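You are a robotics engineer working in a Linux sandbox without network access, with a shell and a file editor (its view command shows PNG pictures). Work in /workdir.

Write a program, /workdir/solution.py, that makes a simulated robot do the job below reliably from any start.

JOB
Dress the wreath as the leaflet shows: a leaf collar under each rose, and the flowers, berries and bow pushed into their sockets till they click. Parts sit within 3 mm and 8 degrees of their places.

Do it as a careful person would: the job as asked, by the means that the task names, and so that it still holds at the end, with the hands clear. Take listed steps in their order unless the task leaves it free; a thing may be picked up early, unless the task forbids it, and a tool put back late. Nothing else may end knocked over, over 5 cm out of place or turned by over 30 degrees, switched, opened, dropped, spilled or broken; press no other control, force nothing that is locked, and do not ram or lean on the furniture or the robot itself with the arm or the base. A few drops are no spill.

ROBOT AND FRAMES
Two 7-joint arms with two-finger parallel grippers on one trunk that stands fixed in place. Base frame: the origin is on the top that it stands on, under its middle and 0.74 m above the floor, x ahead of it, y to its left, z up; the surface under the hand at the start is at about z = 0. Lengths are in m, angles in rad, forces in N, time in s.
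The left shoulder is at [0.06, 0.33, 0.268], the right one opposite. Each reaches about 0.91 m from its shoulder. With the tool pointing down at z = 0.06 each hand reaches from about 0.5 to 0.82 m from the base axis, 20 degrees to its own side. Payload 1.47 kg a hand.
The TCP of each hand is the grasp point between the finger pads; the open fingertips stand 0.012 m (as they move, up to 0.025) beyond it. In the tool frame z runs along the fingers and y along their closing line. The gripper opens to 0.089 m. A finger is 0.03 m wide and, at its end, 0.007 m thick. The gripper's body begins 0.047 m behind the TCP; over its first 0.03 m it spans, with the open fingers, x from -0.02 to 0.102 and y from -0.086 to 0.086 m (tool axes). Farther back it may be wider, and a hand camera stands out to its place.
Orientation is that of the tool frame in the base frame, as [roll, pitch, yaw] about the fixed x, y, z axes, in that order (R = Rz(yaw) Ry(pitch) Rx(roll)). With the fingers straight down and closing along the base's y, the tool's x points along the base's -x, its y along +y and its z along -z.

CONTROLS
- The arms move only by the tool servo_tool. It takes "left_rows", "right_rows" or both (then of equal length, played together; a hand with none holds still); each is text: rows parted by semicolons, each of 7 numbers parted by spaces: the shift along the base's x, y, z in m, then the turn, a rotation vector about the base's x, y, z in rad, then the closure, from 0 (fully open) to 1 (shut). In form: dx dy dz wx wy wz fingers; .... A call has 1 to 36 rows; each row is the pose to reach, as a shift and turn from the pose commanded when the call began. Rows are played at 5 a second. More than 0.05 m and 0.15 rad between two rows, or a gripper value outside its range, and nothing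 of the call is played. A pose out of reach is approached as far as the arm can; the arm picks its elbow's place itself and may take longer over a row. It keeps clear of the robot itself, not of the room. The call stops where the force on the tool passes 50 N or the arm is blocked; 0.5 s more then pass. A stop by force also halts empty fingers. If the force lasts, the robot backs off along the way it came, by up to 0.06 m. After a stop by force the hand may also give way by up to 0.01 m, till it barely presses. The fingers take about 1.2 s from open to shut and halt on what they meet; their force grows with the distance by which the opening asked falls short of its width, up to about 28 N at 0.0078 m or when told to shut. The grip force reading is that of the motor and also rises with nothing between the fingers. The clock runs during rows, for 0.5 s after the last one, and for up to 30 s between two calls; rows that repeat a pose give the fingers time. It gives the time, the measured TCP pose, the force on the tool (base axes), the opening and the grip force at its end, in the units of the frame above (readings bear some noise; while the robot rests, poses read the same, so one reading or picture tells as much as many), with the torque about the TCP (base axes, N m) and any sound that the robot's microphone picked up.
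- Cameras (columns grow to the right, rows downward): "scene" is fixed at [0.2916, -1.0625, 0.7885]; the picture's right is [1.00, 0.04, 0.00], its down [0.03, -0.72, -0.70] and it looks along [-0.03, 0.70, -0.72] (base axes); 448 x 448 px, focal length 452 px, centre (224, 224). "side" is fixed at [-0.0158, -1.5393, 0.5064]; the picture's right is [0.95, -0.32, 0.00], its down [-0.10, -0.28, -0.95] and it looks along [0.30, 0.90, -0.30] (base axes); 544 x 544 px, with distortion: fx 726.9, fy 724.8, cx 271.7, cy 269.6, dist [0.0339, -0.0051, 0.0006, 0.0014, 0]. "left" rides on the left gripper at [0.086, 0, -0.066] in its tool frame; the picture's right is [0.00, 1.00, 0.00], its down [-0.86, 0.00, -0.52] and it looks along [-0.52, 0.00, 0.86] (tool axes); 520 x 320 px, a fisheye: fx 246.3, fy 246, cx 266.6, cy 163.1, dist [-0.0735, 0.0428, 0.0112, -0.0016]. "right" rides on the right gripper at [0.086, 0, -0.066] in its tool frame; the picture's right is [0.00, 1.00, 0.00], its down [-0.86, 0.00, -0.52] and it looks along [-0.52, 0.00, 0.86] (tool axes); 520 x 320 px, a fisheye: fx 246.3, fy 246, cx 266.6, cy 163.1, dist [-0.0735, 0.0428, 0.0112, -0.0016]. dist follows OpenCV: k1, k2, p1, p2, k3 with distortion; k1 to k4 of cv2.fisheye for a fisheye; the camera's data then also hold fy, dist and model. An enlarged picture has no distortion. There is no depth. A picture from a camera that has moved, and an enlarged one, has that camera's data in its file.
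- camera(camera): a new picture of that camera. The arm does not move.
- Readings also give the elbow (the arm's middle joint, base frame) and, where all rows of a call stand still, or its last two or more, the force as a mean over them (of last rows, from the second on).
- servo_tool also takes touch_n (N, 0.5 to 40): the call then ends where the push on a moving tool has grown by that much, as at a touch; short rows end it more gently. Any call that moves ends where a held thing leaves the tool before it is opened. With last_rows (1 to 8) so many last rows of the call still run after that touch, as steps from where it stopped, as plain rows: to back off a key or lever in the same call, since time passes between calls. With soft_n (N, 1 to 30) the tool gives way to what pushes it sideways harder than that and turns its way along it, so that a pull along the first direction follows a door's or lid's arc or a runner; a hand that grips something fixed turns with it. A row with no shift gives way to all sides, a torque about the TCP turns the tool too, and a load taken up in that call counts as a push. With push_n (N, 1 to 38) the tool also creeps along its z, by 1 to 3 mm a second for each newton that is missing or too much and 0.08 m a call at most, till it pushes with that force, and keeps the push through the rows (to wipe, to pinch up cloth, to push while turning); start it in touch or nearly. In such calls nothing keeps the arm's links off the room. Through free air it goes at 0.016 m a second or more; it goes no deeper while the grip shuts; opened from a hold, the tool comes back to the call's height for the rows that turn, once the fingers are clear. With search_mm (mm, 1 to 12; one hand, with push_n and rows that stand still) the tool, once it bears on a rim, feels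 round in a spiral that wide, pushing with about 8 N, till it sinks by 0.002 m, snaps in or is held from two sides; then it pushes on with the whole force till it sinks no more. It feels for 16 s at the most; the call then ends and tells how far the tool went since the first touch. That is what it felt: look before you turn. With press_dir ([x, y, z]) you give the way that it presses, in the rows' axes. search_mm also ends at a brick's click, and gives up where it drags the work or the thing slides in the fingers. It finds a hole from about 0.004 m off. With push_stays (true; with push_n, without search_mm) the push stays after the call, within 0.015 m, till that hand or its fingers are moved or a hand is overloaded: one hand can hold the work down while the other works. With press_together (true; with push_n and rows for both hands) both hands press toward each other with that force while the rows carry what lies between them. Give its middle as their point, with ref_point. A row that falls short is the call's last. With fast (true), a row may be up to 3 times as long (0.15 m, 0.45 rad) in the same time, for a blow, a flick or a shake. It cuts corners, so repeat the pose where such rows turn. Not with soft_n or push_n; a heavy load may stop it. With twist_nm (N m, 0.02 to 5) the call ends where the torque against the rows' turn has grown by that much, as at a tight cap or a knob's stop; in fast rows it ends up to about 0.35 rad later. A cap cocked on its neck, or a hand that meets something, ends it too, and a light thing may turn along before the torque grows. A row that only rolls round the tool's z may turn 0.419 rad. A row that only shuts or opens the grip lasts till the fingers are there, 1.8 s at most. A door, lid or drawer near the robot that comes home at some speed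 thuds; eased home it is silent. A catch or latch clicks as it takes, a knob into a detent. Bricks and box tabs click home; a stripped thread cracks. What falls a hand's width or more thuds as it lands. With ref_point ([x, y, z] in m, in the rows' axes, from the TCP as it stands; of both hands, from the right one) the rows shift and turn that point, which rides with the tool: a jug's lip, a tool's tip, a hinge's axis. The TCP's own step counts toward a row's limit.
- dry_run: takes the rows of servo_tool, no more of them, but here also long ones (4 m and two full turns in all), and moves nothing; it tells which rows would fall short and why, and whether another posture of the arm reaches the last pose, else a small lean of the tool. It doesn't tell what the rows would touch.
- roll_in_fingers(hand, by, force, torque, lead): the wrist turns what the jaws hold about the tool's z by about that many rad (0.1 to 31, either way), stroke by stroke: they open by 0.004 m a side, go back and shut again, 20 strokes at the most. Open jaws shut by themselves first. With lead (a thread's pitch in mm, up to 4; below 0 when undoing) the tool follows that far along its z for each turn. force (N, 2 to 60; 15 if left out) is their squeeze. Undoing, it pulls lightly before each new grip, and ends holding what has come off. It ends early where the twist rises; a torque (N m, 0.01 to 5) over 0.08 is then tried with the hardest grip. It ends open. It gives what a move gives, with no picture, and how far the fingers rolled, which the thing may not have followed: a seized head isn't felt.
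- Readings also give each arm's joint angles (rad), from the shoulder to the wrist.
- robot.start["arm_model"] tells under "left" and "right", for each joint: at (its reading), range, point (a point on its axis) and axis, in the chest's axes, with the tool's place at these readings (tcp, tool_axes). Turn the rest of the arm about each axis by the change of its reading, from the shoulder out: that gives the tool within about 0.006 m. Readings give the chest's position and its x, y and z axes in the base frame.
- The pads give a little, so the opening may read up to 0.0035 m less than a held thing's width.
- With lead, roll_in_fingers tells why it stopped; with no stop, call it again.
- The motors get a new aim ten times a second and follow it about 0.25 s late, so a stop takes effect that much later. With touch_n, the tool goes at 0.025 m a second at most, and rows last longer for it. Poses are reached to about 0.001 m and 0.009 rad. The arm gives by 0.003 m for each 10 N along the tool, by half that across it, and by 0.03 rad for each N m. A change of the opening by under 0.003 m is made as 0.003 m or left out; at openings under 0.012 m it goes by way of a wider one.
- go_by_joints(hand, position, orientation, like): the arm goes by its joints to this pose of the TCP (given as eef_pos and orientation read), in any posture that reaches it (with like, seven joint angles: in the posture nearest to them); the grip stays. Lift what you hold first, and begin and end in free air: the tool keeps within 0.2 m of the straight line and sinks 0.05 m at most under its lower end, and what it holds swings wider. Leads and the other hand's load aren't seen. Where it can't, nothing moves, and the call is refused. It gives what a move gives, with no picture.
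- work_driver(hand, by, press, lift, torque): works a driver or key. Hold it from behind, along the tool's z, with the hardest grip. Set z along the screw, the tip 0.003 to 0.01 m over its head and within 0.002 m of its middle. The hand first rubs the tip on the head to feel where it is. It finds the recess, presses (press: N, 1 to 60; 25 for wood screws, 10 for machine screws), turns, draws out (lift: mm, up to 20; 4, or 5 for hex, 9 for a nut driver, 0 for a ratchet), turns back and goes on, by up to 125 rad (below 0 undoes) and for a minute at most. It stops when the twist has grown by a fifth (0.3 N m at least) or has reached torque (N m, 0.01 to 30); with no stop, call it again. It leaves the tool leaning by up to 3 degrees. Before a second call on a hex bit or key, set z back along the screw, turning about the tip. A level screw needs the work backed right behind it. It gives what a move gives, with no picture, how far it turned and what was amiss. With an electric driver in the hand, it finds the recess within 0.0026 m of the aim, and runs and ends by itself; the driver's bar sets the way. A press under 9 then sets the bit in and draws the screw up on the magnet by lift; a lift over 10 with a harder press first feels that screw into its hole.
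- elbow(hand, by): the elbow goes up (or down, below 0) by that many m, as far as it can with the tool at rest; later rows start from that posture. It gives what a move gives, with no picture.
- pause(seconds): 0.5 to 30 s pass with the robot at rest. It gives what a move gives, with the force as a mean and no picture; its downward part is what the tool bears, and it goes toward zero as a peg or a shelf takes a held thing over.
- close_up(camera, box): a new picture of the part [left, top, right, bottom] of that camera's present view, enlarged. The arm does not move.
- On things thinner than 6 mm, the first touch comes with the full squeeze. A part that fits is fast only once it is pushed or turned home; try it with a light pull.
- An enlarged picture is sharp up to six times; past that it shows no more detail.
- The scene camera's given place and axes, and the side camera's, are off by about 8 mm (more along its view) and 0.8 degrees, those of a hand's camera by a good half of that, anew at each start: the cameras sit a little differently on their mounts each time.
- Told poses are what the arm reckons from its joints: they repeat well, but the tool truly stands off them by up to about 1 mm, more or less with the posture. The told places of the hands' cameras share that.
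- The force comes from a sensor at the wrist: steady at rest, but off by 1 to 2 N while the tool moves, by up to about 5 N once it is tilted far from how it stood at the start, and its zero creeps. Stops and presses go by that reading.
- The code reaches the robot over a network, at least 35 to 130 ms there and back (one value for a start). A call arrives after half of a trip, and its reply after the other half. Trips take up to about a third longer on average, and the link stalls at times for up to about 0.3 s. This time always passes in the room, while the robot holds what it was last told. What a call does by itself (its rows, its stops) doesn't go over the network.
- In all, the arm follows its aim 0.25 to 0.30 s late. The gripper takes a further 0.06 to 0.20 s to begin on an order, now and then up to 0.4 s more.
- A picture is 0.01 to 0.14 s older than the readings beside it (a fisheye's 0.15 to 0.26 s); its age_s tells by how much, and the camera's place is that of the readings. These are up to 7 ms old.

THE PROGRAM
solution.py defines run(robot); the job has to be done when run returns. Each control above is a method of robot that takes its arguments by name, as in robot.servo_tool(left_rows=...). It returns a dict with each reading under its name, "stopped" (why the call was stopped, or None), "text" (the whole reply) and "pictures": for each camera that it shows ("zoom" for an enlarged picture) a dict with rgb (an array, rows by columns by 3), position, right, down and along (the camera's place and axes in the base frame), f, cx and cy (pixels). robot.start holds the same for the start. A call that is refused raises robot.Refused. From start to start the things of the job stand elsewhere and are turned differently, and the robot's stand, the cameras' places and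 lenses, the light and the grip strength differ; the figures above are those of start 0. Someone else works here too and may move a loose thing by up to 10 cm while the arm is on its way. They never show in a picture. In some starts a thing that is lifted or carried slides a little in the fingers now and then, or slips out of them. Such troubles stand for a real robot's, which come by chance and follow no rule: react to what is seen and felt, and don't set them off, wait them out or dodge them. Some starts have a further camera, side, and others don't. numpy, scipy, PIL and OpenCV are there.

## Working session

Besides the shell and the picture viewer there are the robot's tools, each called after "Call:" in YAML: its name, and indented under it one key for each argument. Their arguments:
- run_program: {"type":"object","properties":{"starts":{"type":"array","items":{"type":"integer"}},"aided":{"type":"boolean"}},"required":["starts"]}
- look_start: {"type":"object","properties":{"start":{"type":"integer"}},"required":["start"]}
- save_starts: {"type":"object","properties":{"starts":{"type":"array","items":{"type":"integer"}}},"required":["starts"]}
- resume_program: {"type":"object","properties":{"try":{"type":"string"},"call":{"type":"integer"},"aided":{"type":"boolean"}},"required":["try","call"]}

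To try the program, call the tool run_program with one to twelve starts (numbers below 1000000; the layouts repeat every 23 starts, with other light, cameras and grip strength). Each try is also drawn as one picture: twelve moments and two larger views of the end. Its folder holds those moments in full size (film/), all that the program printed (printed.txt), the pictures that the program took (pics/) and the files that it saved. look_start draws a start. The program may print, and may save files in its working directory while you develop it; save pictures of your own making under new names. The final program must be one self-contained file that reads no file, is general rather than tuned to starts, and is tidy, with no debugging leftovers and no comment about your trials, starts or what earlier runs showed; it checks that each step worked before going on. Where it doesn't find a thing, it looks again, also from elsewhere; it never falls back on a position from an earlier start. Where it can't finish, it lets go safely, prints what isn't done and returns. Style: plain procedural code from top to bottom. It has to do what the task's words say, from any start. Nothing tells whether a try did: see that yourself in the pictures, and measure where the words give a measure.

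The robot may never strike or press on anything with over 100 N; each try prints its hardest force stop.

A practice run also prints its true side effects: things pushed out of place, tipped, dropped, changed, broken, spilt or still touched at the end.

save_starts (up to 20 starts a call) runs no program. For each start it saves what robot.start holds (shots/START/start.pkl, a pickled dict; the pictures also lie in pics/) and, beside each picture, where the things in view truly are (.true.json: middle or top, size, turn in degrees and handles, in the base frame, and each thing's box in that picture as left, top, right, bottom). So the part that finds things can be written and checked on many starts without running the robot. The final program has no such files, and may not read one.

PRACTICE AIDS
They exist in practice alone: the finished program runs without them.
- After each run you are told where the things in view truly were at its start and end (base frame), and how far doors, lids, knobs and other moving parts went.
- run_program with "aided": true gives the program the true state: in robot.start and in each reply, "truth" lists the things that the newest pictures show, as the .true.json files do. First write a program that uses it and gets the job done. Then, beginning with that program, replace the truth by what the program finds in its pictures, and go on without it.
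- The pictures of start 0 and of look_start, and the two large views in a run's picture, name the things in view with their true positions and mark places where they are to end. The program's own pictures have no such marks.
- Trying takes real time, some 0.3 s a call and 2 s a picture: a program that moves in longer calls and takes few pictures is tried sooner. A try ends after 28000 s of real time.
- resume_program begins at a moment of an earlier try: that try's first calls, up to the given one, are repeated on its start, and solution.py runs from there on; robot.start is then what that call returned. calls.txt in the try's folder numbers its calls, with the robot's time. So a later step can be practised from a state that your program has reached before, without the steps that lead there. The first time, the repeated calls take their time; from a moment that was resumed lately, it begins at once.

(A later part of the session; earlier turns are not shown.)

```bash
cd /workdir && sed -n 1,420p main.py
```

```text
"""Dresses the wreath as its leaflet shows.

The hand cameras are calibrated on the wreath's sockets. Each part is then found by its colour, its outline is
fitted in pictures from several sides, and it is picked up. Collars are slipped over their sockets. For the other
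parts the left camera first measures the stem in the right hand; then it is pushed into its socket till it clicks.
A part that lies the wrong way up is laid down, turned a good way, and picked up again.

A pose is a point and a matrix whose columns are the thing's axes. A part's z runs from its stem to its head.
"""
import heapq
import itertools

import cv2
import numpy as np
from scipy.optimize import least_squares
from scipy.spatial.distance import cdist
from scipy.spatial.transform import Rotation

UP = np.array([0.0, 0.0, 1.0])
MM = 0.001
OPEN = 0.0888
world = {}


# ---------------------------------------------------------------- geometry

def unit(v):
    return np.asarray(v, float) / np.linalg.norm(v)


def turn(v):
    return cv2.Rodrigues(np.asarray(v, float))[0]


def turn_between(a, b):
    return Rotation.from_matrix(b @ a.T).as_rotvec()


def heading(angle):
    return np.array([np.cos(angle), np.sin(angle), 0.0])


def bearing(v):
    return np.arctan2(v[1], v[0])


def circle(n):
    return np.arange(n) * 2 * np.pi / n


def apart(a, b):
    return np.linalg.norm((np.asarray(a) - b)[..., :2], axis=-1)


def swing(a, b):
    """The shortest rotation that takes direction a to direction b."""
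    axis = np.cross(a, b)
    if np.linalg.norm(axis) < 1e-9:
        return np.eye(3) if a @ b > 0 else turn(np.pi * unit(np.cross(a, [0.6, 0.8, 0.1])))
    return turn(unit(axis) * np.arctan2(np.linalg.norm(axis), a @ b))


def facing(angle, lean=0.0):
    """Tool axes with the camera's side toward the bearing and the fingers down, leaning toward that side."""
    return turn(UP * angle) @ np.diag([1.0, -1.0, -1.0]) @ turn([0, lean, 0])


def lean_of(axes):
    return np.arccos(np.clip(-axes[2, 2], -1, 1))


def lathe(*profile):
    """Points on a round body, from pairs of radius and height in millimetres."""
    return np.array([r * heading(a) + h * UP for r, h in profile for a in circle(20)]) * MM


def slab(*corners):
    """Points of a body that is symmetric in y, in millimetres."""
    return np.array([(x, side * y, z) for x, y, z in corners for side in (1, -1)]) * MM


def ribbons(angle, *line):
    return [("head", slab(p, q, np.add(p, (0, 0, 0.6))) @ turn(UP * a).T)
            for a in (angle, -angle) for p, q in zip(line, line[1:])]


# ---------------------------------------------------------------- the kit

# What the leaflet shows in each socket, going round from the teal patch.
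LAYOUT = ["bow", "mum", "purple", "berry", "pink", "mum", "cream",
          "berry", "cream", "mum", "pink", "berry", "purple", "mum"]
ROSES = ("cream", "pink", "purple")
STEPS = [("collar",), ROSES, ("berry", "mum", "bow")]

# The board with its fittings and the room's corner, from the table under the wreath's middle.
SOCKET_TOP, SEAT, BOARD_TOP = 0.046, 0.031, 0.009
SOCKETS = np.array([0.13 * heading(np.pi + a) + SOCKET_TOP * UP
                    for a in np.r_[0, np.linspace(0.5838, 2 * np.pi - 0.5838, 13)]])
HOLDERS = np.array([(140, 170), (-140, 170), (140, -170), (-140, -170), (135, -250), (135, -335), (135, -420),
                    (50, -245), (50, -330), (50, -415), (-35, -240), (-35, -320), (-35, -400), (-115, -310)]) * MM
BOARD = np.array([0.175, 0.46])
CORNER = np.array([0.40, 0.68, 0])

# Each part as convex pieces, from the tip of its stem. A collar's dark hole stands in for a stem.
STEM = [("stem", lathe((1.4, 0), (2.5, 2), (2.5, 15)))]
CALYX = [("stem", lathe((7.5, 15), (9.5, 20)))]
ROSE = STEM + CALYX + [("head", lathe((16, 20), (20.5, 25), (26.3, 35), (19, 42), (4, 46)))]
SHAPES = {
    "cream": ROSE, "pink": ROSE, "purple": ROSE,
    "mum": STEM + CALYX + [("head", lathe((17, 20), (20, 25), (16.5, 33), (13, 36), (4, 39)))],
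    "berry": STEM + [("stem", lathe((7.5, 15), (11.5, 20.5))),
                     ("head", lathe((15.5, 20.5), (18.4, 26), (14, 36), (3, 43)))],
    "collar": [("stem", lathe((6, 0))), ("head", lathe((12, 0), (12, 14)))]
    + [("head", slab((12, 4, 2), (21.5, 11.5, 3.5), (31.5, 7, 3.5), (39, 0, 3.5)) @ turn(UP * a).T)
       for a in circle(10)] + [("stem", lathe((6, 14)))],
    "bow": STEM + [("head", slab((-7.5, 7, 18), (7.5, 7, 18), (-7.5, 7, 36), (7.5, 7, 36)))]
    + ribbons(1.61, (5.5, 5, 28.5), (37.5, 15.5, 36.5), (44, 17, 33), (46.5, 17.5, 26), (44.5, 17, 20.5),
              (34.5, 14, 17), (5, 5, 27))
    + ribbons(0.5, (7.5, 3.5, 25), (26, 7, 18), (46, 9.5, 20.5)),
}
# The height of a part's middle, its width in the fingers, how far the fingertips may go past its middle,
# and the area of its outline.
MIDDLE = dict.fromkeys(ROSES, 0.034) | {"mum": 0.027, "berry": 0.027, "collar": 0.010, "bow": 0.031}
WIDTH = dict.fromkeys(ROSES, 0.049) | {"mum": 0.040, "berry": 0.039, "collar": 0.024, "bow": 0.018}
DEPTHS = dict.fromkeys(ROSES + ("mum", "berry"), (0.010, 0.007, 0.004)) | {"collar": (0.004,), "bow": (0.005,)}
ALIKE = {"pink": ("berry", "purple"), "purple": ("pink",), "berry": ("pink",), "mum": ("berry", "cream")}
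AREA = dict.fromkeys(ROSES, 15.5e-4) | {"mum": 8.7e-4, "berry": 8e-4, "collar": 24e-4, "bow": 15e-4}


def kit(points):
    """From the board's frame to the base frame."""
    return np.asarray(points) @ world["axes"].T + world["origin"]


def in_kit(points):
    return (np.asarray(points) - world["origin"]) @ world["axes"]


def floor(points, margin=0.002):
    return BOARD_TOP * (abs(in_kit(points)[..., :2]) < BOARD + margin).all(-1)


def corners(part):
    points = np.vstack([piece for _, piece in SHAPES[part["kind"]]])
    return (points - MIDDLE[part["kind"]] * UP) @ part["axes"].T + part["point"]


def seated(kind, socket):
    """The part as it is to sit; the bow's tails point outward."""
    point = kit(SOCKETS[socket] + (SEAT - SOCKET_TOP + MIDDLE[kind] - 0.001 * (kind == "collar")) * UP)
    return {"kind": kind, "point": point, "axes": world["axes"] @ turn(UP * bearing(SOCKETS[socket])), "socket": socket}


# ---------------------------------------------------------------- pictures

def call(name, **arguments):
    """Calls the robot, keeps its readings, and notes where a part leaves the fingers."""
    reply = getattr(world["robot"], name)(**arguments)
    world["now"].update(reply)
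    for hand, held in world["held"].items():
        if held and (f"({hand} hand): the held thing left" in reply["text"] or width_of(hand) < 0.001):
            print("   lost the", held["kind"], pose(hand)[0].round(3))
            world["held"][hand], world["fallen"] = None, (held["kind"], pose(hand)[0])
    return reply


def holds(hand):
    return world["held"][hand] is not None


def width_of(hand):
    return world["now"][hand + "_grip_width"]


def pose(hand):
    now = world["now"]
    axes = Rotation.from_euler("xyz", now[hand + "_orientation"]).as_matrix()
    return now[hand + "_eef_pos"] - world["offset"][hand], axes


def tints(rgb):
    """Green over red, blue over green and brightness, as logarithms and relative to the wooden board."""
    f = np.log(blur(rgb.astype(np.float32), 0.6) + 8)
    f = np.dstack([f[..., 1] - f[..., 0], f[..., 2] - f[..., 1], f.mean(2)])
    wood = f[(abs(f[..., 0] + 0.2) < 0.2) & (abs(f[..., 1] + 0.35) < 0.25) & (f[..., 2] > 4.2)]
    if len(wood) < 500:
        return f - np.float32([-0.19, -0.36, 5.0])
    return f - np.float32([np.percentile(wood[:, i], q) for i, q in enumerate((50, 35, 50))])


def camera(picture):
    cam = {"position": np.array(picture["position"]),
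           "axes": np.stack([picture["right"], picture["down"], picture["along"]], 1),
           "f": np.array([picture["f"], picture.get("fy", picture["f"])]),
           "centre": np.array([picture["cx"], picture["cy"]]) - 0.5, "tints": tints(picture["rgb"])}
    if picture.get("model") == "fisheye":
        cam["fisheye"] = [*picture["dist"][::-1], 1]
    return cam


def remounted(cam, mount):
    return cam | {"position": cam["position"] + cam["axes"] @ mount[:3], "axes": cam["axes"] @ turn(mount[3:6])}


def seen_from(cam, point, axes):
    return cam | {"position": (cam["position"] - point) @ axes, "axes": axes.T @ cam["axes"]}


def project(cam, points):
    c = (np.asarray(points) - cam["position"]) @ cam["axes"]
    if "fisheye" in cam:
        r = np.hypot(c[..., 0], c[..., 1]) + 1e-12
        angle = np.arctan2(r, c[..., 2])
        scale = angle * np.polyval(cam["fisheye"], angle ** 2) / r
    else:
        scale = 1 / np.maximum(c[..., 2], 1e-3)
    return c[..., :2] * scale[..., None] * cam["f"] + cam["centre"]


def snap(hand, point=None, radius=None):
    """A picture from a hand's camera: its whole view, or enlarged round a point."""
    call("pause", seconds=0.5)
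    if point is None:
        picture = call("camera", camera=hand)["pictures"][hand]
    else:
        lens, (tcp, axes) = world["lens"][hand], pose(hand)
        local, size = (point - tcp) @ axes, np.array(lens["tints"].shape[1::-1])
        half = min(radius / np.linalg.norm(local - lens["position"]) * lens["f"][0], size[1] / 2)
        middle = np.clip(project(lens, local), half, size - half)
        box = [int(round(v)) for v in (*(middle - half), *(middle + half))]
        picture = call("close_up", camera=hand, box=box)["pictures"]["zoom"]
    cam = remounted(camera(picture), world["mount"][hand])
    return cam | {"position": cam["position"] - world["offset"][hand]}


def plane(centre, half, res, axes=np.eye(3)):
    u, v = (np.arange(-int(h / res), int(h / res) + 1) * res for h in np.broadcast_to(half, 2))
    return centre + u[None, :, None] * axes[:, 0] + v[:, None, None] * axes[:, 1]


def patch(cam, points):
    """The tints at a grid of points; what the picture does not show comes out black."""
    uv = project(cam, points).astype(np.float32)
    return cv2.remap(cam["tints"], uv[..., 0], uv[..., 1], cv2.INTER_LINEAR, borderValue=(0.2, 0.5, -3))


def blur(image, sigma):
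    return cv2.GaussianBlur(image, (0, 0), sigma)


def ramp(x, width):
    return np.clip(0.5 + x / width, 0, 1)


def colours(tint, res):
    """How well each pixel matches each kind of part, a stem, and bare wood."""
    a, b, light = cv2.split(tint)
    lit = ramp(light + 1.9, 0.3)
    c = {"purple": ramp(b - 0.45, 0.15) * ramp(b + 1.35 * a, 0.2) * ramp(0.05 - a, 0.1),
         "pink": ramp(-a - 0.25, 0.1) * ramp(b + 0.25 * a - 0.17, 0.06) * ramp(-b - 1.35 * a, 0.2),
         "berry": ramp(-a - 0.6, 0.2) * ramp(0.17 - 0.25 * a - b, 0.06) * ramp(b + 0.25, 0.2),
         "mum": ramp(0.25 * light - b - 0.3, 0.12) * ramp(0.05 - a, 0.1),
         "bow": ramp(a - 0.27, 0.15) * ramp(b + 0.15 * a, 0.1) * lit,
         "collar": ramp(a - 0.17, 0.1) * ramp(0.1 - 0.3 * a - b, 0.1) * lit,
         "stem": ramp(a - 0.1, 0.1) * ramp(0.35 - b, 0.1) * ramp(-0.5 - light, 0.3) * ramp(0.75 - a, 0.1)}
    plain = ramp(light + 1.5, 0.3) * np.clip(1 - sum(c.values()), 0, 1)

    beige = plain * ramp(0.17 - a + 0.2 * light, 0.06)

    def above_surroundings(x):
        x = np.uint8(np.clip(128 + 400 * x * beige, 0, 255))
        return (np.float32(x) - cv2.medianBlur(x, min(int(0.055 / res), 100) * 2 + 1)) / 400

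    # Cream is only a little paler than wood, so its petals' edges count too. What is merely greyer is left open.
    box = np.ones((int(0.0035 / res) * 2 + 1,) * 2, np.uint8)
    pale, grey = above_surroundings(a + 0.1 * b - 0.2 * light), above_surroundings(0.7 * a + b - 0.36 * light)
    smooth = blur(light * beige, 0.0015 / res) / (blur(beige, 0.0015 / res) + 1e-6)
    petals = cv2.erode(blur(abs(light - smooth) * beige, 0.0015 / res), box)
    c["cream"] = beige * ramp(pale + 3 * np.minimum(petals, 0.03) - 0.065, 0.05)
    c["grey"] = beige * ramp(grey - 0.05, 0.05)

    # A stem in shadow shows no green, but it is thin and dark.
    thin = ramp(cv2.morphologyEx(light, cv2.MORPH_BLACKHAT, box) - 0.45, 0.3)
    thin *= ramp(a + 0.1, 0.1) * ramp(-1 - light, 0.3)
    c["stem"] = np.maximum(c["stem"], 0.7 * thin)
    c["ground"] = plain * (1 - thin)
    return c


def allow_for_wreath(c, tint, cam, grid):
    """Corrects the colours at a grid of points for the wreath's own green and teal, and for the parts fitted to it."""
    rays = grid - cam["position"]
    slopes = rays[..., :2] / np.minimum(rays[..., 2:], -1e-6)

    def meets(point, radius):
        offset = cam["position"][:2] + slopes * (point[2] - cam["position"][2]) - point[:2]
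        return offset[..., 0] ** 2 + offset[..., 1] ** 2 < radius ** 2

    top, foot = kit(SEAT * UP), kit(BOARD_TOP * UP)
    ring = (meets(top, 0.165) | meets(foot, 0.162)) & ~(meets(top, 0.093) & meets(foot, 0.097))
    teal = sum(meets(kit([x, 0, SEAT]), 0.021) for x in (-0.116, -0.13, -0.144)) > 0
    green = np.maximum(c["stem"], c["collar"])
    c["collar"] = np.where(ring, green * ramp(tint[..., 0] - world["moss"] - 0.14, 0.1), c["collar"])
    c["ground"] = np.where(ring, np.maximum(c["ground"], green), c["ground"])
    c["stem"] = np.where(ring, c["ground"], c["stem"])
    c["bow"] = c["bow"] * ~teal
    for part in world["done"]:
        if part["kind"] == "collar":
            c["collar"] = np.where(meets(part["point"] - 0.006 * UP, 0.04), c["ground"] / 2, c["collar"])
        else:
            covered = sum(meets(part["point"] + z * UP, WIDTH[part["kind"]] / 2 + 0.004) for z in (-0.012, 0.002)) > 0
            for kind in (part["kind"], *ALIKE.get(part["kind"], ())):
                c[kind] = c[kind] * ~covered


# ---------------------------------------------------------------- fitting a part's outline

def view(cam, kind, point, res, is_held=False):
    """A small pinhole view of the point, with the evidence for and against a part's head and its stem."""
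    axes = swing(cam["axes"][:, 2], unit(point - cam["position"])) @ cam["axes"]
    grid = plane(point, {"bow": 0.07, "collar": 0.06}.get(kind, 0.05), res, axes)
    tint = patch(cam, grid)
    c = colours(tint, res)
    if not is_held:
        allow_for_wreath(c, tint, cam, grid)
    head, stem, ground = c[kind], c["stem"] * (1 - c[kind]), np.maximum(c["ground"] - c[kind], 0)
    if kind == "cream":
        ground *= 1 - c["grey"]
    for_head, for_stem = head - ground - 0.5 * stem, 3 * (stem - ground - head)
    if kind == "collar":
        hole = cv2.morphologyEx(tint[..., 2], cv2.MORPH_BLACKHAT, np.ones((int(0.009 / res) * 2 + 1,) * 2))
        for_head, for_stem = head - ground, 1 + 4 * np.clip(hole - 0.3, -0.3, 0.5)
    return {"position": cam["position"], "axes": axes, "f": np.linalg.norm(point - cam["position"]) / res,
            "centre": np.array(head.shape) // 2, "tints": tint, "head": for_head * res ** 2,
            "stem": for_stem * res ** 2, "is_held": is_held}


def match(kind, views, point, axes):
    """How well the part at this pose fills its outline in the views: about 1 for a good match."""
    names, pieces = zip(*SHAPES[kind])
    points = corners({"kind": kind, "point": point, "axes": axes})
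    cuts = np.cumsum([len(piece) for piece in pieces])[:-1]
    total = 0
    for v in views:
        outlines = list(zip(names, np.split(np.rint(project(v, points) * 16).astype(np.int32), cuts)))
        if (v["position"] - point) @ axes[:, 2] < 0:
            outlines.reverse()
        labels = np.zeros(v["head"].shape, np.uint8)
        for name, outline in outlines:
            cv2.fillConvexPoly(labels, cv2.convexHull(outline), 1 if name == "head" else 2, shift=4)
        total += v["head"][labels == 1].sum() + v["stem"][labels == 2].sum()
    sunk = 0 if views[0]["is_held"] else (floor(points, -0.003) - points[:, 2]).max()
    return total / len(views) / AREA[kind] - 50 * max(0, sunk - 0.003)


def climb(kind, views, point, axes, step, least, freedoms=6):
    """Improves a pose by ever smaller shifts, and turns about the part's middle and about its tip."""
    best = match(kind, views, point, axes)
    while step >= least:
        before = best
        for move in np.eye(6)[:freedoms]:
            for pivot in (0, MIDDLE[kind]) if move[3:5].any() else (0,):
                for d in (step * move, -step * move):
                    turned = axes @ turn(d[3:] / 0.025)
                    shifted = point + d[:3] + pivot * (turned[:, 2] - axes[:, 2])
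                    score = match(kind, views, shifted, turned)
                    if score > best:
                        best, point, axes = score, shifted, turned
                        break
        if best == before:
            step /= 2
    return best, point, axes


def fit(kind, cams, point):
    """The pose of a part near the point, whichever way it lies."""
    tilts = (0.3, 0.6) if kind == "collar" else (0.5, 0.95, 1.45, 1.9, 2.4)
    leans = [np.eye(3), turn([np.pi, 0, 0])] + [turn(heading(a) * tilt) for tilt in tilts for a in circle(10)]
    spins = {"bow": circle(12), "collar": circle(3) / 10}.get(kind, [0])
    freedoms, views = 5 + (len(spins) > 1), [view(cam, kind, point, MM) for cam in cams]
    starts = [lean @ turn(UP * spin) for lean in leans for spin in spins]
    fits = [(match(kind, views, point, axes), point, axes) for axes in starts]
    for keep, step, least, free in ((52, 0.004, 0.004, 3), (6, 0.004, 0.001, freedoms)):
        fits = [climb(kind, views, p, axes, step, least, free) for _, p, axes in sorted(fits, key=lambda f: -f[0])[:keep]]
    _, point, axes = max(fits, key=lambda f: f[0])
    views = [view(cam, kind, point, 0.5 * MM) for cam in cams]
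    score, point, axes = climb(kind, views, point, axes, 0.001, 0.0001, freedoms)
    return {"kind": kind, "point": point, "axes": axes, "score": score}


def spot(cams, centre, half):
    """The places near the centre where the pictures agree on a loose part's colour, on the table or the wreath."""
    res, heads, found = 0.0015, ROSES + ("mum", "berry", "bow"), []
    levels = [(0.034, heads, False), (0.012, ("collar",), False)]
    if apart(centre, world["origin"]) < 0.17 + np.max(half):
        levels += [(0.06, heads, True), (0.04, ("collar",), True)]
    for height, kinds, is_on_wreath in levels:
        is_wide = is_on_wreath and np.max(half) > 0.2
        grid = plane(np.r_[(world["origin"] if is_wide else centre)[:2], height], 0.22 if is_wide else half, res)
        inner = (abs(apart(grid, world["origin"]) - 0.13) < 0.05) | (not is_on_wreath)
        maps = []
        for cam in cams:
            rays, tint = cam["position"] - grid, patch(cam, grid)
            steep = ramp(rays[..., 2] / np.linalg.norm(rays, axis=2) - 0.6, 0.15).astype(np.float32)
            c = colours(tint, res)
            allow_for_wreath(c, tint, cam, grid)
            maps.append({name: np.float32(m * steep) for name, m in c.items()})
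        for kind in kinds:
            sigma = (0.3 if kind in ("bow", "collar") else 0.2) * np.sqrt(AREA[kind]) / res
            known = sum(np.maximum(m[kind], m["ground"]) for m in maps)
            vote = blur(sum(m[kind] for m in maps), sigma) / (blur(known, sigma) + 0.5)
            least = {"cream": 0.42, "collar": 0.45}.get(kind, 0.3)
            peaks = (vote == cv2.dilate(vote, np.ones((25, 25), np.uint8))) & (vote > least) & inner
            peaks[[0, -1]] = peaks[:, [0, -1]] = False
            found += [{"kind": kind, "point": p, "axes": np.eye(3), "score": v} for p, v in zip(grid[peaks], vote[peaks])]
    found = sorted(filter(is_loose, found), key=lambda part: -part["score"])
    return [part for i, part in enumerate(found)
            if all(other["kind"] != part["kind"] or apart(other["point"], part["point"]) > 0.025 for other in found[:i])]
```

```bash
cd /workdir && sed -n 420,900p main.py
```

```text
def is_loose(part):
    """False for what is printed on the leaflet, belongs to the robot, or lies in the wreath or a part fitted to it."""
    if not open_jobs([part["kind"]]):
        return False
    point, (foot, axes) = part["point"], world["leaflet"]
    across, behind = (point - foot) @ axes[:, 0], (point - foot) @ np.cross(UP, axes[:, 0])
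    if behind > 0 and abs(across) < 0.21 + 0.6 * behind:
        return False
    if min(apart(point, shoulder(hand)) for hand in OTHER) < 0.085:
        return False
    if abs(apart(point, world["origin"]) - 0.129) < 0.026 and point[2] < SEAT + 0.005:
        return False
    return all(np.linalg.norm(point - done["point"]) > (0.008 if done["kind"] == "collar" else 0.025)
               for done in world["done"])


# ---------------------------------------------------------------- the arms and the room round them

OTHER = {"left": "right", "right": "left"}
BALL = 0.057
CRUISE = 0.085
STRIDES = np.array([0.9, 0.9, 0.9, 1.2, 1.2, 1.2, 3.2])


def shoulder(hand):
    return np.add(world["arms"][hand]["point"][0], world["now"]["chest position"])


def chain(hand, joints):
    """The tool's pose, and each joint's axis and pivot, at these joint angles."""
    arm = world["arms"][hand]
    rotation, shift, spindles, pivots = np.eye(3), np.array(world["now"]["chest position"]), [], []
    for axis, point, angle in zip(np.array(arm["axis"]), np.array(arm["point"]), joints - arm["at"]):
        spindles.append(rotation @ axis)
        pivots.append(rotation @ point + shift)
        rotation = rotation @ turn(axis * angle)
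        shift = pivots[-1] - rotation @ point
    return rotation @ arm["tcp"] + shift, rotation @ np.transpose(arm["tool_axes"]), np.array(spindles), np.array(pivots)


def posture(hand, point, axes):
    """Joint angles for a pose with the elbow upright, or None if it is out of reach."""
    outward = bearing(point - 0.3 * axes[:, 2] - shoulder(hand))
    roll, sense = outward - bearing((swing(axes[:, 2], -UP) @ axes)[:, 0]), world["arms"][hand]["axis"][0][2]
    joints = np.array([outward * sense, 0, 0, 1.9, 0, 1.0, roll * sense])
    for _ in range(40):
        tcp, tool, spindles, pivots = chain(hand, joints)
        error = np.r_[point - tcp, 0.3 * turn_between(tool, axes)]
        if np.linalg.norm(error) < 2e-4:
            joints[6] = (joints[6] + np.pi) % (2 * np.pi) - np.pi
            low, high = np.transpose(world["arms"][hand]["range"])
            return joints if (joints > low + 0.1).all() and (joints < high - 0.1).all() and joints[3] > 0.6 else None
        jacobian = np.vstack([np.cross(spindles, tcp - pivots).T, 0.3 * spindles.T]) * [1, 1, 0, 1, 1, 1, 1]
        step = jacobian.T @ np.linalg.solve(jacobian @ jacobian.T + 1e-4 * np.eye(6), error)
        joints += step * min(1, 0.5 / abs(step).max())
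    return None


def balls(hand, joints):
    """The middles of balls that cover the arm: 2 for its shoulder, 15 for its links, then its hand."""
    tcp, tool, spindles, pivots = chain(hand, joints)
    forearm = spindles[4] * ((pivots[4] - pivots[3]) @ spindles[4])
    return np.array([pivots[i] + side * spindles[i] for i in (1, 3, 5) for side in (0.045, -0.045)]
                    + [pivots[1] + t * (pivots[2] - pivots[1]) for t in (0.3, 0.55, 0.8)]
                    + [pivots[4] - t * forearm for t in (0.2, 0.4, 0.6, 0.8, 1)]
                    + [tcp - back * tool[:, 2] for back in (0.33, 0.27, 0.21, 0.15, 0.09)]
                    + [tcp + tool @ p for p in ((0, 0.035, -0.03), (0, -0.035, -0.03), (0.06, 0, -0.08))]
                    + [tcp + 0.02 * tool[:, 2]])


def from_walls(points):
    corner, axes = world["corner"]
    return ((corner - points) @ axes)[..., :2].min()


def clearance(hand, joints, others):
    """The arm's room to spare from the table, the walls, the leaflet and the balls of the other arm."""
    middles = balls(hand, joints)
    links = middles[2:17]
    return min(from_walls(links), links[:, 2].min() - 0.07, cdist(links, world["leaflet points"]).min() - 0.01,
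               cdist(middles[2:], others).min() - BALL - 0.015) - BALL


def parking(hand):
    if hand == "right":
        return shoulder(hand) + [0.12, -0.36, 0.05], facing(-0.6)
    return shoulder(hand) + [0.48, -0.09, 0.27], facing(-0.2, 0.3)


def is_in_reach(hand, point, axes, others=None):
    """Whether the arm can take the pose beside the other arm's balls, or else with that arm parked."""
    joints = posture(hand, point, axes)
    return joints is not None and clearance(hand, joints, world["parked"][OTHER[hand]] if others is None else others) > 0


def fingertip(opening):
    """How far the fingertips stand beyond the TCP."""
    return 0.012 + 0.055 * (np.sqrt(1 - (0.6448 - (OPEN - opening) / 0.11) ** 2) - 0.7644)


def hand_boxes(opening, tip):
    """The half of the hand on the tool's +y side, as lowest and highest corners: finger, links, body, camera."""
    y = opening / 2
    return np.array([[(-0.015, y, tip - 0.012), (0.015, y + 0.007, tip)],
                     [(-0.015, y, tip - 0.045), (0.015, y + 0.015, tip - 0.012)],
                     [(-0.018, y, tip - 0.06), (0.018, y + 0.028, tip - 0.045)],
                     [(-0.018, 0, -0.11), (0.018, min(y + 0.05, 0.086), tip - 0.06)],
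                     [(-0.035, 0, -0.17), (0.035, 0.055, -0.047)],
                     [(-0.058, 0, -0.26), (0.045, 0.045, -0.078)],
                     [(0.03, 0, -0.13), (0.108, 0.02, -0.047)]])


def box_corners(boxes, point, axes):
    picks = [(i, j, k, side) for i in (0, 1) for j in (0, 1) for k in (0, 1) for side in (1, -1)]
    local = np.stack([boxes[:, [i, j, k], [0, 1, 2]] * [1, side, 1] for i, j, k, side in picks], 1)
    return local @ axes.T + point


def room(boxes, point, axes, cloud):
    """The hand's least distance from the table, the walls and a cloud of points."""
    ends = box_corners(boxes, point, axes)
    least = min((ends[..., 2].min(1) - floor(ends).max(1)).min(), from_walls(ends))
    local = (cloud - point) @ axes
    local[:, 1] = abs(local[:, 1])
    gaps = np.maximum(boxes[:, None, 0] - local, local - boxes[:, None, 1])
    return min(least, (np.linalg.norm(np.maximum(gaps, 0), axis=2) + np.minimum(gaps.max(2), 0)).min(initial=1))


def filled(part):
    """Points all over a part, about 5 mm apart."""
    kind, points = part["kind"], []
    for _, piece in SHAPES[kind]:
        points += [(t * piece[:, None] + (1 - t) * piece).reshape(-1, 3) for t in (0, 0.25, 0.5)]
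    points = np.vstack(points)
    points = points[np.unique(np.rint(points / 0.005), axis=0, return_index=True)[1]]
    return (points - MIDDLE[kind] * UP) @ part["axes"].T + part["point"]


def obstacles(point, parts):
    """Points on all that stands near the point."""
    ring = [r * heading(a) + SEAT * UP for r in np.linspace(0.1, 0.156, 8) for a in circle(120)]
    pegs = [lathe((5, 20), (5, 33)) + 0.093 * heading(a + np.pi / 4) for a in circle(4)]
    sockets = [lathe((6, 0), (6, -7)) + socket for socket in SOCKETS]
    holders = [lathe((4, 25), (8.5, 25), (8.5, 17)) + np.r_[holder, 0] for holder in HOLDERS]
    others = [filled(part) for part in parts + world["done"] if apart(part["point"], point) < 0.18]
    cloud = np.vstack([kit(np.vstack(ring + pegs + sockets + holders)), *others])
    return np.vstack([cloud[apart(cloud, point) < 0.15], world["tall"]])


def put_leaflet(x, y, yaw, spare):
    """Notes where the leaflet's easel and the walls stand, and keeps the arms that much farther from the easel."""
    foot = kit([x, y, 0])
    axes = world["axes"] @ turn(UP * (yaw - np.pi / 2)) @ turn([np.pi / 3, 0, 0])
    sheet = plane(foot + 0.15 * axes[:, 1] + spare * axes[:, 2], (0.215 + 3 * spare, 0.155), 0.014, axes)
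    sides = [sheet[:, [0, -1]].reshape(-1, 3) * [1, 1, t] for t in np.arange(0, 1, 0.1)]
    column = lathe((68, 8), *((62, height) for height in range(20, 270, 15)))
    world["leaflet"], world["leaflet points"] = (foot, axes), np.vstack([sheet.reshape(-1, 3), *sides])
    world["tall"] = np.vstack([world["leaflet points"]] + [column + shoulder(hand) * [1, 1, 0] for hand in OTHER])
    world["corner"] = kit(CORNER), world["axes"]


# ---------------------------------------------------------------- moving

def is_at(hand, point, axes, tolerance):
    tcp, tool = pose(hand)
    return np.linalg.norm(tcp - point) < tolerance and np.linalg.norm(turn_between(tool, axes)) < 3 * tolerance + 0.008


def aim(hand):
    """The pose last commanded. The tool lands a little off it by chance, so moves are reckoned from it."""
    return world["aim"][hand] if is_at(hand, *world["aim"][hand], 0.002) else pose(hand)


def rows_text(hand, poses):
    tcp, tool = aim(hand)
    rows = [(*(point - tcp), *turn_between(tool, axes), 1 - world["opening"][hand] / OPEN) for point, axes in poses]
    return ";".join(" ".join("%.5f" % v for v in row) for row in rows)


def follow(hand, point, axes, step=0.025, rest=0, **how):
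    """Moves the tool a short way in a straight line. Returns the robot's reply."""
    tcp, tool = aim(hand)
    spin = turn_between(tool, axes)
    n = min(int(max(np.linalg.norm(point - tcp) / step, np.linalg.norm(spin) / 0.1)) + 1, 36 - rest)
    path = [(tcp + (point - tcp) * t, turn(spin * t) @ tool) for t in np.arange(1, n + 1) / n]
    reply = call("servo_tool", **{hand + "_rows": rows_text(hand, path + path[-1:] * rest)}, **how)
    way = unit(point - tcp + 1e-9)
    world["aim"][hand] = tcp + way * ((pose(hand)[0] - tcp) @ way) if reply["stopped"] else point, axes
    return reply


def shift(hand, by, **how):
    tcp, tool = aim(hand)
    return follow(hand, tcp + by, tool, **how)


def grip(hand, opening):
    world["opening"][hand] = opening
    shift(hand, np.zeros(3), rest=1)
    return width_of(hand)


def open_wide(hand):
    """Takes the empty fingers out of their camera's view."""
    if world["opening"][hand] != OPEN:
        world["opening"][hand] = OPEN
        follow(hand, *raised(hand, *aim(hand)), rest=2)


def joints_of(hand):
    return np.array(world["now"][hand + "_joint angles"])


def outline(hand):
    """Boxes round the hand and what it holds."""
    boxes, held = hand_boxes(max(width_of(hand), world["opening"][hand]), 0.025), world["held"][hand]
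    if held is None:
        return boxes
    low, high = corners(held).min(0), corners(held).max(0)
    return np.vstack([boxes, [[(low[0], 0, low[2]), (high[0], max(high[1], -low[1]), high[2])]]])


def raised(hand, point, axes, lift=0.0):
    """The pose straight above in which the hand passes over all the parts, and that much higher."""
    lowest = box_corners(outline(hand), point, axes)[..., 2].min()
    return point + UP * (max(0, CRUISE + 0.005 - lowest) + lift), axes


def route(hand, poses, others):
    """Postures that lead from above the tool to above the first pose, clear of everything. None if there are none."""
    boxes, start = outline(hand), joints_of(hand)

    def spare(joints):
        tcp, tool, _, _ = chain(hand, joints)
        return min(box_corners(boxes, tcp, tool)[..., 2].min() - CRUISE + 0.01, clearance(hand, joints, others),
                   room(boxes, tcp, tool, world["tall"]) - 0.008)

    def over(end, lift):
        point, axes = raised(hand, *end, lift)
        inward = unit((shoulder(hand) - point) * [1, 1, 0]) * (apart(point, shoulder(hand)) > 0.45)
        return posture(hand, point + 0.5 * lift * inward, axes)

    goal = over(poses[0], 0)
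    if goal is None or spare(goal) < -0.006 or not all(is_in_reach(hand, *p, others) for p in poses):
        return None
    least = min(0, spare(start) - 0.002, spare(goal) - 0.001)
    hub = posture(hand, shoulder(hand) * [1, 0.6, 0] + [0.36, 0, 0.25], facing(0))
    for lift in (0.05, 0.11, 0.2):
        first, last = over(pose(hand), lift), over(poses[0], lift)
        for stops in ([], [last], [first], [first, last], [hub], [first, hub, last]):
            way = [start] + stops + [goal]
            if all(stop is not None for stop in stops) and all(
                    spare(joints) > least for a, b in zip(way, way[1:])
                    for joints in np.linspace(a, b, int(np.max(abs(b - a) / STRIDES) * 8) + 2)[1:]):
                return way
    return None


def travel(hand, point, axes, then=()):
    """Takes the tool to the pose, if that and the poses to follow are in reach. The other arm makes way."""
    other, load, poses = OTHER[hand], world["held"][hand], [(point, axes), *then]
    if not is_at(hand, *raised(hand, *aim(hand)), 0.006):
        follow(hand, *raised(hand, *aim(hand)))
    if load and not holds(hand):
        return False
    way = route(hand, poses, balls(other, joints_of(other)))
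    if way is None and not is_at(other, *parking(other), 0.02) and route(hand, poses, world["parked"][other]):
        if go(other, route(other, [parking(other)], balls(hand, joints_of(hand))), *parking(other)):
            way = route(hand, poses, balls(other, joints_of(other)))
    if not go(hand, way, *raised(hand, point, axes)) or (load and not holds(hand)):
        return False
    drop = raised(hand, point, axes)[0][2] - point[2]
    if drop > 0 or then:
        if "every row is in reach" not in call("dry_run", **{hand + "_rows": rows_text(hand, poses)})["text"]:
            return False
    if drop > 0.02:
        follow(hand, point, axes, step=0.005, rest=1, touch_n=6)
    elif not is_at(hand, point, axes, 0.002):
        follow(hand, point, axes, step=0.015, rest=1)
    return is_at(hand, point, axes, 0.004) and world["held"][hand] is load


def go(hand, way, point, axes):
    """Goes by the joints through the postures, in short strides, and ends at the pose."""
    if way is None:
        return False
    stops = [joints for a, b in zip(way, way[1:]) for joints in np.linspace(a, b, int(np.max(abs(b - a) / STRIDES)) + 2)[1:]]
    for joints in stops:
        tcp, tool = (point, axes) if joints is stops[-1] else chain(hand, joints)[:2]
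        try:
            reply = call("go_by_joints", hand=hand, position=(tcp + world["offset"][hand]).tolist(),
                         orientation=Rotation.from_matrix(tool).as_euler("xyz").tolist(), like=joints.tolist())
        except world["robot"].Refused as e:
            print("   refused", hand, tcp.round(3), joints.round(2), e)
            return False
        world["aim"][hand] = tcp, tool
        if reply["stopped"]:
            return False
    return True


def choices(hand, options, boxes, cloud, least):
    """Of options (cost, point, axes), those that are clear and that the arm can reach and back out of, the best first.

    Tight room and a stretched arm add to the cost.
    """
    tool = pose(hand)[1]
    queue = [(cost + 0.01 * (3 - np.sum(tool * axes)), i, "room") for i, (cost, _, axes) in enumerate(options)]
    heapq.heapify(queue)
    while queue:
        cost, i, to_check = heapq.heappop(queue)
        _, point, axes = options[i]
        if to_check == "room":
            space = room(boxes, point, axes, cloud)
            if space >= least:
                heapq.heappush(queue, (cost + 100 * max(0, 0.008 - space), i, "reach"))
        elif to_check == "reach":
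            if is_in_reach(hand, point, axes) and is_in_reach(hand, backed_off(point, axes), axes):
                elbow = posture(hand, backed_off(point, axes), axes)[3]
                heapq.heappush(queue, (cost + 0.3 * max(0, 1.5 - elbow), i, "nothing"))
        else:
            yield point, axes


# ---------------------------------------------------------------- finding the wreath, the leaflet and the parts

def find_wreath(cams):
    """The rough place of the green ring."""
    grid = plane(np.array([0.4, -0.1, SEAT]), 0.65, 0.005)
    green = 0
    for cam in cams:
        a, b, light = cv2.split(patch(cam, grid))
        green = np.maximum(green, np.float32((a > 0.12) & (b < 0.1) & (light < -0.2) & (light > -2)))
    r = np.linalg.norm(plane(np.zeros(3), 0.16, 0.005), axis=2)
    ring, hole = np.float32((r > 0.10) & (r < 0.15)), np.float32(r < 0.08)
    _, _, _, (i, j) = cv2.minMaxLoc(cv2.filter2D(green, -1, ring / ring.sum() - hole / hole.sum()))
    return grid[j, i] * [1, 1, 0]


def socket_map(cam, centre, half, res):
    """How much each place at the sockets' height looks like a socket's light rim and dark hole."""
    r = np.linalg.norm(plane(np.zeros(3), 0.008, res), axis=2)
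    rim = blur(np.float32((r > 0.003) & (r < 0.0058)) - 0.5 * np.float32(r < 0.0028), 0.0006 / res)
    grid, edge = plane(centre, half + 0.008, res), len(r) // 2
    tint = patch(cam, grid)
    score = cv2.matchTemplate(np.exp(tint[..., 2] + tint[..., 0] / 3), rim, cv2.TM_CCOEFF_NORMED)
    return score, grid[edge:-edge, edge:-edge], tint[edge:-edge, edge:-edge]


def place_sockets(cams, rough):
    """The wreath's place and turn, from the pattern of its sockets and the teal patch."""
    scores, grids, tint = zip(*(socket_map(cam, rough + SOCKET_TOP * UP, 0.19, MM) for cam in cams))
    score = blur(sum(np.maximum(score, 0) ** 4 for score in scores), 1.5)
    teal = blur(np.max([colours(t, MM)["bow"] for t in tint], 0), 8)
    n, best = len(score) // 2, (-1, None, None)
    for yaw in circle(240):
        spots = np.rint(SOCKETS @ turn(UP * yaw).T / MM).astype(int) + n
        windows = [np.s_[j - 50:j + 51, i - 50:i + 51] for i, j, _ in spots]
        _, top, _, (i, j) = cv2.minMaxLoc(sum(score[w] for w in windows) * (1 + teal[windows[0]]))
        if top > best[0]:
            best = top, grids[0][n - 50 + j, n - 50 + i] * [1, 1, 0], yaw
    return np.r_[best[1], best[2]]


def find_socket(cam, point, half):
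    """Where the picture shows a socket near the point, at the point's height. None if it shows none."""
    res = 0.0004
    score, grid, _ = socket_map(cam, point, half, res)
    _, top, _, (i, j) = cv2.minMaxLoc(score)
    if top < 0.6 or not (0 < i < len(score) - 1 and 0 < j < len(score) - 1):
        return None
    fraction = [(a - c) / (2 * (a - 2 * b + c) - 1e-9) for a, b, c in (score[j, i - 1:i + 2], score[j - 1:j + 2, i])]
    return grid[j, i] + res * np.r_[fraction, 0]


def solve_mount(cams, rough):
    """The camera's offset on its mount and the wreath's place and turn that explain the sockets in all pictures."""
    def sockets(x):
        return SOCKETS @ turn(UP * x[9]).T + x[6:9]

    def errors(x):
        shown = [project(remounted(cam, x), sockets(x)) for cam in cams]
        return np.r_[np.ravel([shown[n][k] - uv for n, k, uv in seen]), 75 * x[:3], 40 * x[3:6], 300 * x[8]]

    x = np.r_[np.zeros(6), place_sockets(cams, rough)]
    for half in (0.016, 0.005, 0.006, 0.003):
        mounted = [remounted(cam, x) for cam in cams]
        if half == 0.006:
            x[6:] = place_sockets(mounted, x[6:9])
        seen = [(n, k, find_socket(cam, point, half)) for n, cam in enumerate(mounted) for k, point in enumerate(sockets(x))]
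        seen = [(n, k, project(mounted[n], point)) for n, k, point in seen if point is not None]
        if len(seen) < 8 * len(cams):
            return None
        x = least_squares(errors, x, loss="soft_l1", f_scale=0.5).x
    print("   calibrated", len(cams), len(seen), errors(x)[:-7].std().round(2), (x[6:] * 1000).round(1))
    return x if np.median(abs(errors(x))) < 0.5 else None


def calibrate(hand):
    """Looks at the wreath with the hand turned several ways. Returns what solve_mount finds, or None."""
    middle = world["origin"] + SOCKET_TOP * UP
    outward, cams = bearing(middle - shoulder(hand)), []
    for spin, lean, height in ((2.1, 0, 0.2), (0, 0, 0.2), (-2.1, 0, 0.2), (0, 0.44, 0.18)):
        if travel(hand, middle + height * UP, facing(outward + spin, lean)):
            cams.append(snap(hand, middle, 0.18))
    x = solve_mount(cams, world["origin"]) if len(cams) >= 3 else None
    if x is not None:
        between = 0.13 * np.array([unit((a + b) * [1, 1, 0]) for a, b in zip(SOCKETS[1:], SOCKETS[2:])]) + SEAT * UP
        moss = np.vstack([patch(remounted(cam, x), [between @ turn(UP * x[9]).T + x[6:9]])[0] for cam in cams])
        world["moss"] = np.median(moss[moss[:, 2] > -2.5, 0])
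    return x


def find_leaflet():
    """Finds the leaflet by its six printed rings, which are dark round a light middle."""
    cams = []
    for side in (1, -1):
        if travel("right", kit([0, 0.2 * side, 0.27]), world["axes"] @ facing(np.pi - 0.5 * side, -0.44)):
            cams.append(snap("right"))
    return fit_leaflet(cams)


def fit_leaflet(cams):
    rings = np.array([(u + r * 1.1 * np.cos(a), v + r * 0.95 * np.sin(a), 0) for r in (0.039, 0.022)
                      for u in (-0.135, 0, 0.135) for v in (0.068, 0.192) for a in circle(12)])
    places = plane(np.array([0.23, 0, 0]), (0.05, 0.12), 0.004).reshape(-1, 3)
    best = (0.15 * len(cams), None)
    for yaw in np.arange(-0.21, 0.22, 0.03):
        points = kit(places[:, None] + rings @ (turn(UP * (yaw - np.pi / 2)) @ turn([np.pi / 3, 0, 0])).T)
        light = [np.clip(patch(cam, points)[..., 2], -1.5, 0).reshape(len(places), 2, -1).mean(2) for cam in cams]
        contrast = sum((pair[:, 1] - pair[:, 0] for pair in light), np.zeros(len(places)))
        if contrast.max() > best[0]:
            best = contrast.max(), (*places[contrast.argmax(), :2], yaw)
    print("   leaflet", round(best[0], 2), np.round(best[1], 3))
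    return best[1]


def set_up():
    """Finds the wreath and the leaflet, and brings both arms' cameras and poses into one frame."""
    cams, solved = [camera(picture) for picture in world["now"]["pictures"].values()], {}
    for _ in range(4):
        world["origin"] = find_wreath(cams)
        put_leaflet(0.21, 0, 0, 0.025)
        for hand in ("left", "right"):
            x = solved[hand] if hand in solved else calibrate(hand)
            if x is not None:
                solved[hand], world["origin"], world["axes"] = x, x[6:9], turn(UP * x[9])
                put_leaflet(0.21, 0, 0, 0.025)
        if len(solved) == 2:
            for hand, x in solved.items():
                world["mount"][hand], world["offset"][hand] = x[:6], x[6:9] - world["origin"]
            leaflet = find_leaflet()
            if leaflet:
                put_leaflet(*leaflet, 0.004)
            return True
        cams = [camera(call("camera", camera=name)["pictures"][name]) for name in ("scene", "left", "right")]
    return False


def views_of(hand, point, out, up, radius, first=0.0):
    """Pictures of the point from three sides, as far apart as the arm can get."""
    open_wide(hand)
    boxes, lens, options = hand_boxes(OPEN, 0.012), world["lens"][hand]["position"], []
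    for angle in first + circle(12):
        for farther, spin in ((1, 0), (1, 0.6), (1, -0.6), (1.5, 0)):
            axes = facing(angle + spin)
            tcp = point + farther * out * heading(angle) + up * UP - axes @ lens
            if room(boxes, tcp, axes, world["tall"]) > 0.02 and is_in_reach(hand, tcp, axes):
                options.append((heading(angle), posture(hand, tcp, axes)[6], tcp, axes))
                break
    wrist, cams = joints_of(hand)[6], []
    while len(options) + len(cams) >= 3 and len(cams) < 3:
        taken = [unit((cam["position"] - point) * [1, 1, 0]) for cam in cams]
        trios = itertools.combinations(options, 3 - len(cams))
        trio = max(trios, key=lambda trio: spread(taken + [o[0] for o in trio]) - 0.01 * min(abs(o[1] - wrist) for o in trio))
        ends = (min(trio, key=lambda o: o[1]), max(trio, key=lambda o: o[1]))
        chosen = min(ends, key=lambda o: abs(o[1] - wrist))
        options = [o for o in options if o is not chosen]
        if travel(hand, *chosen[2:]):
            cams.append(snap(hand, point, radius) if radius else snap(hand))
```

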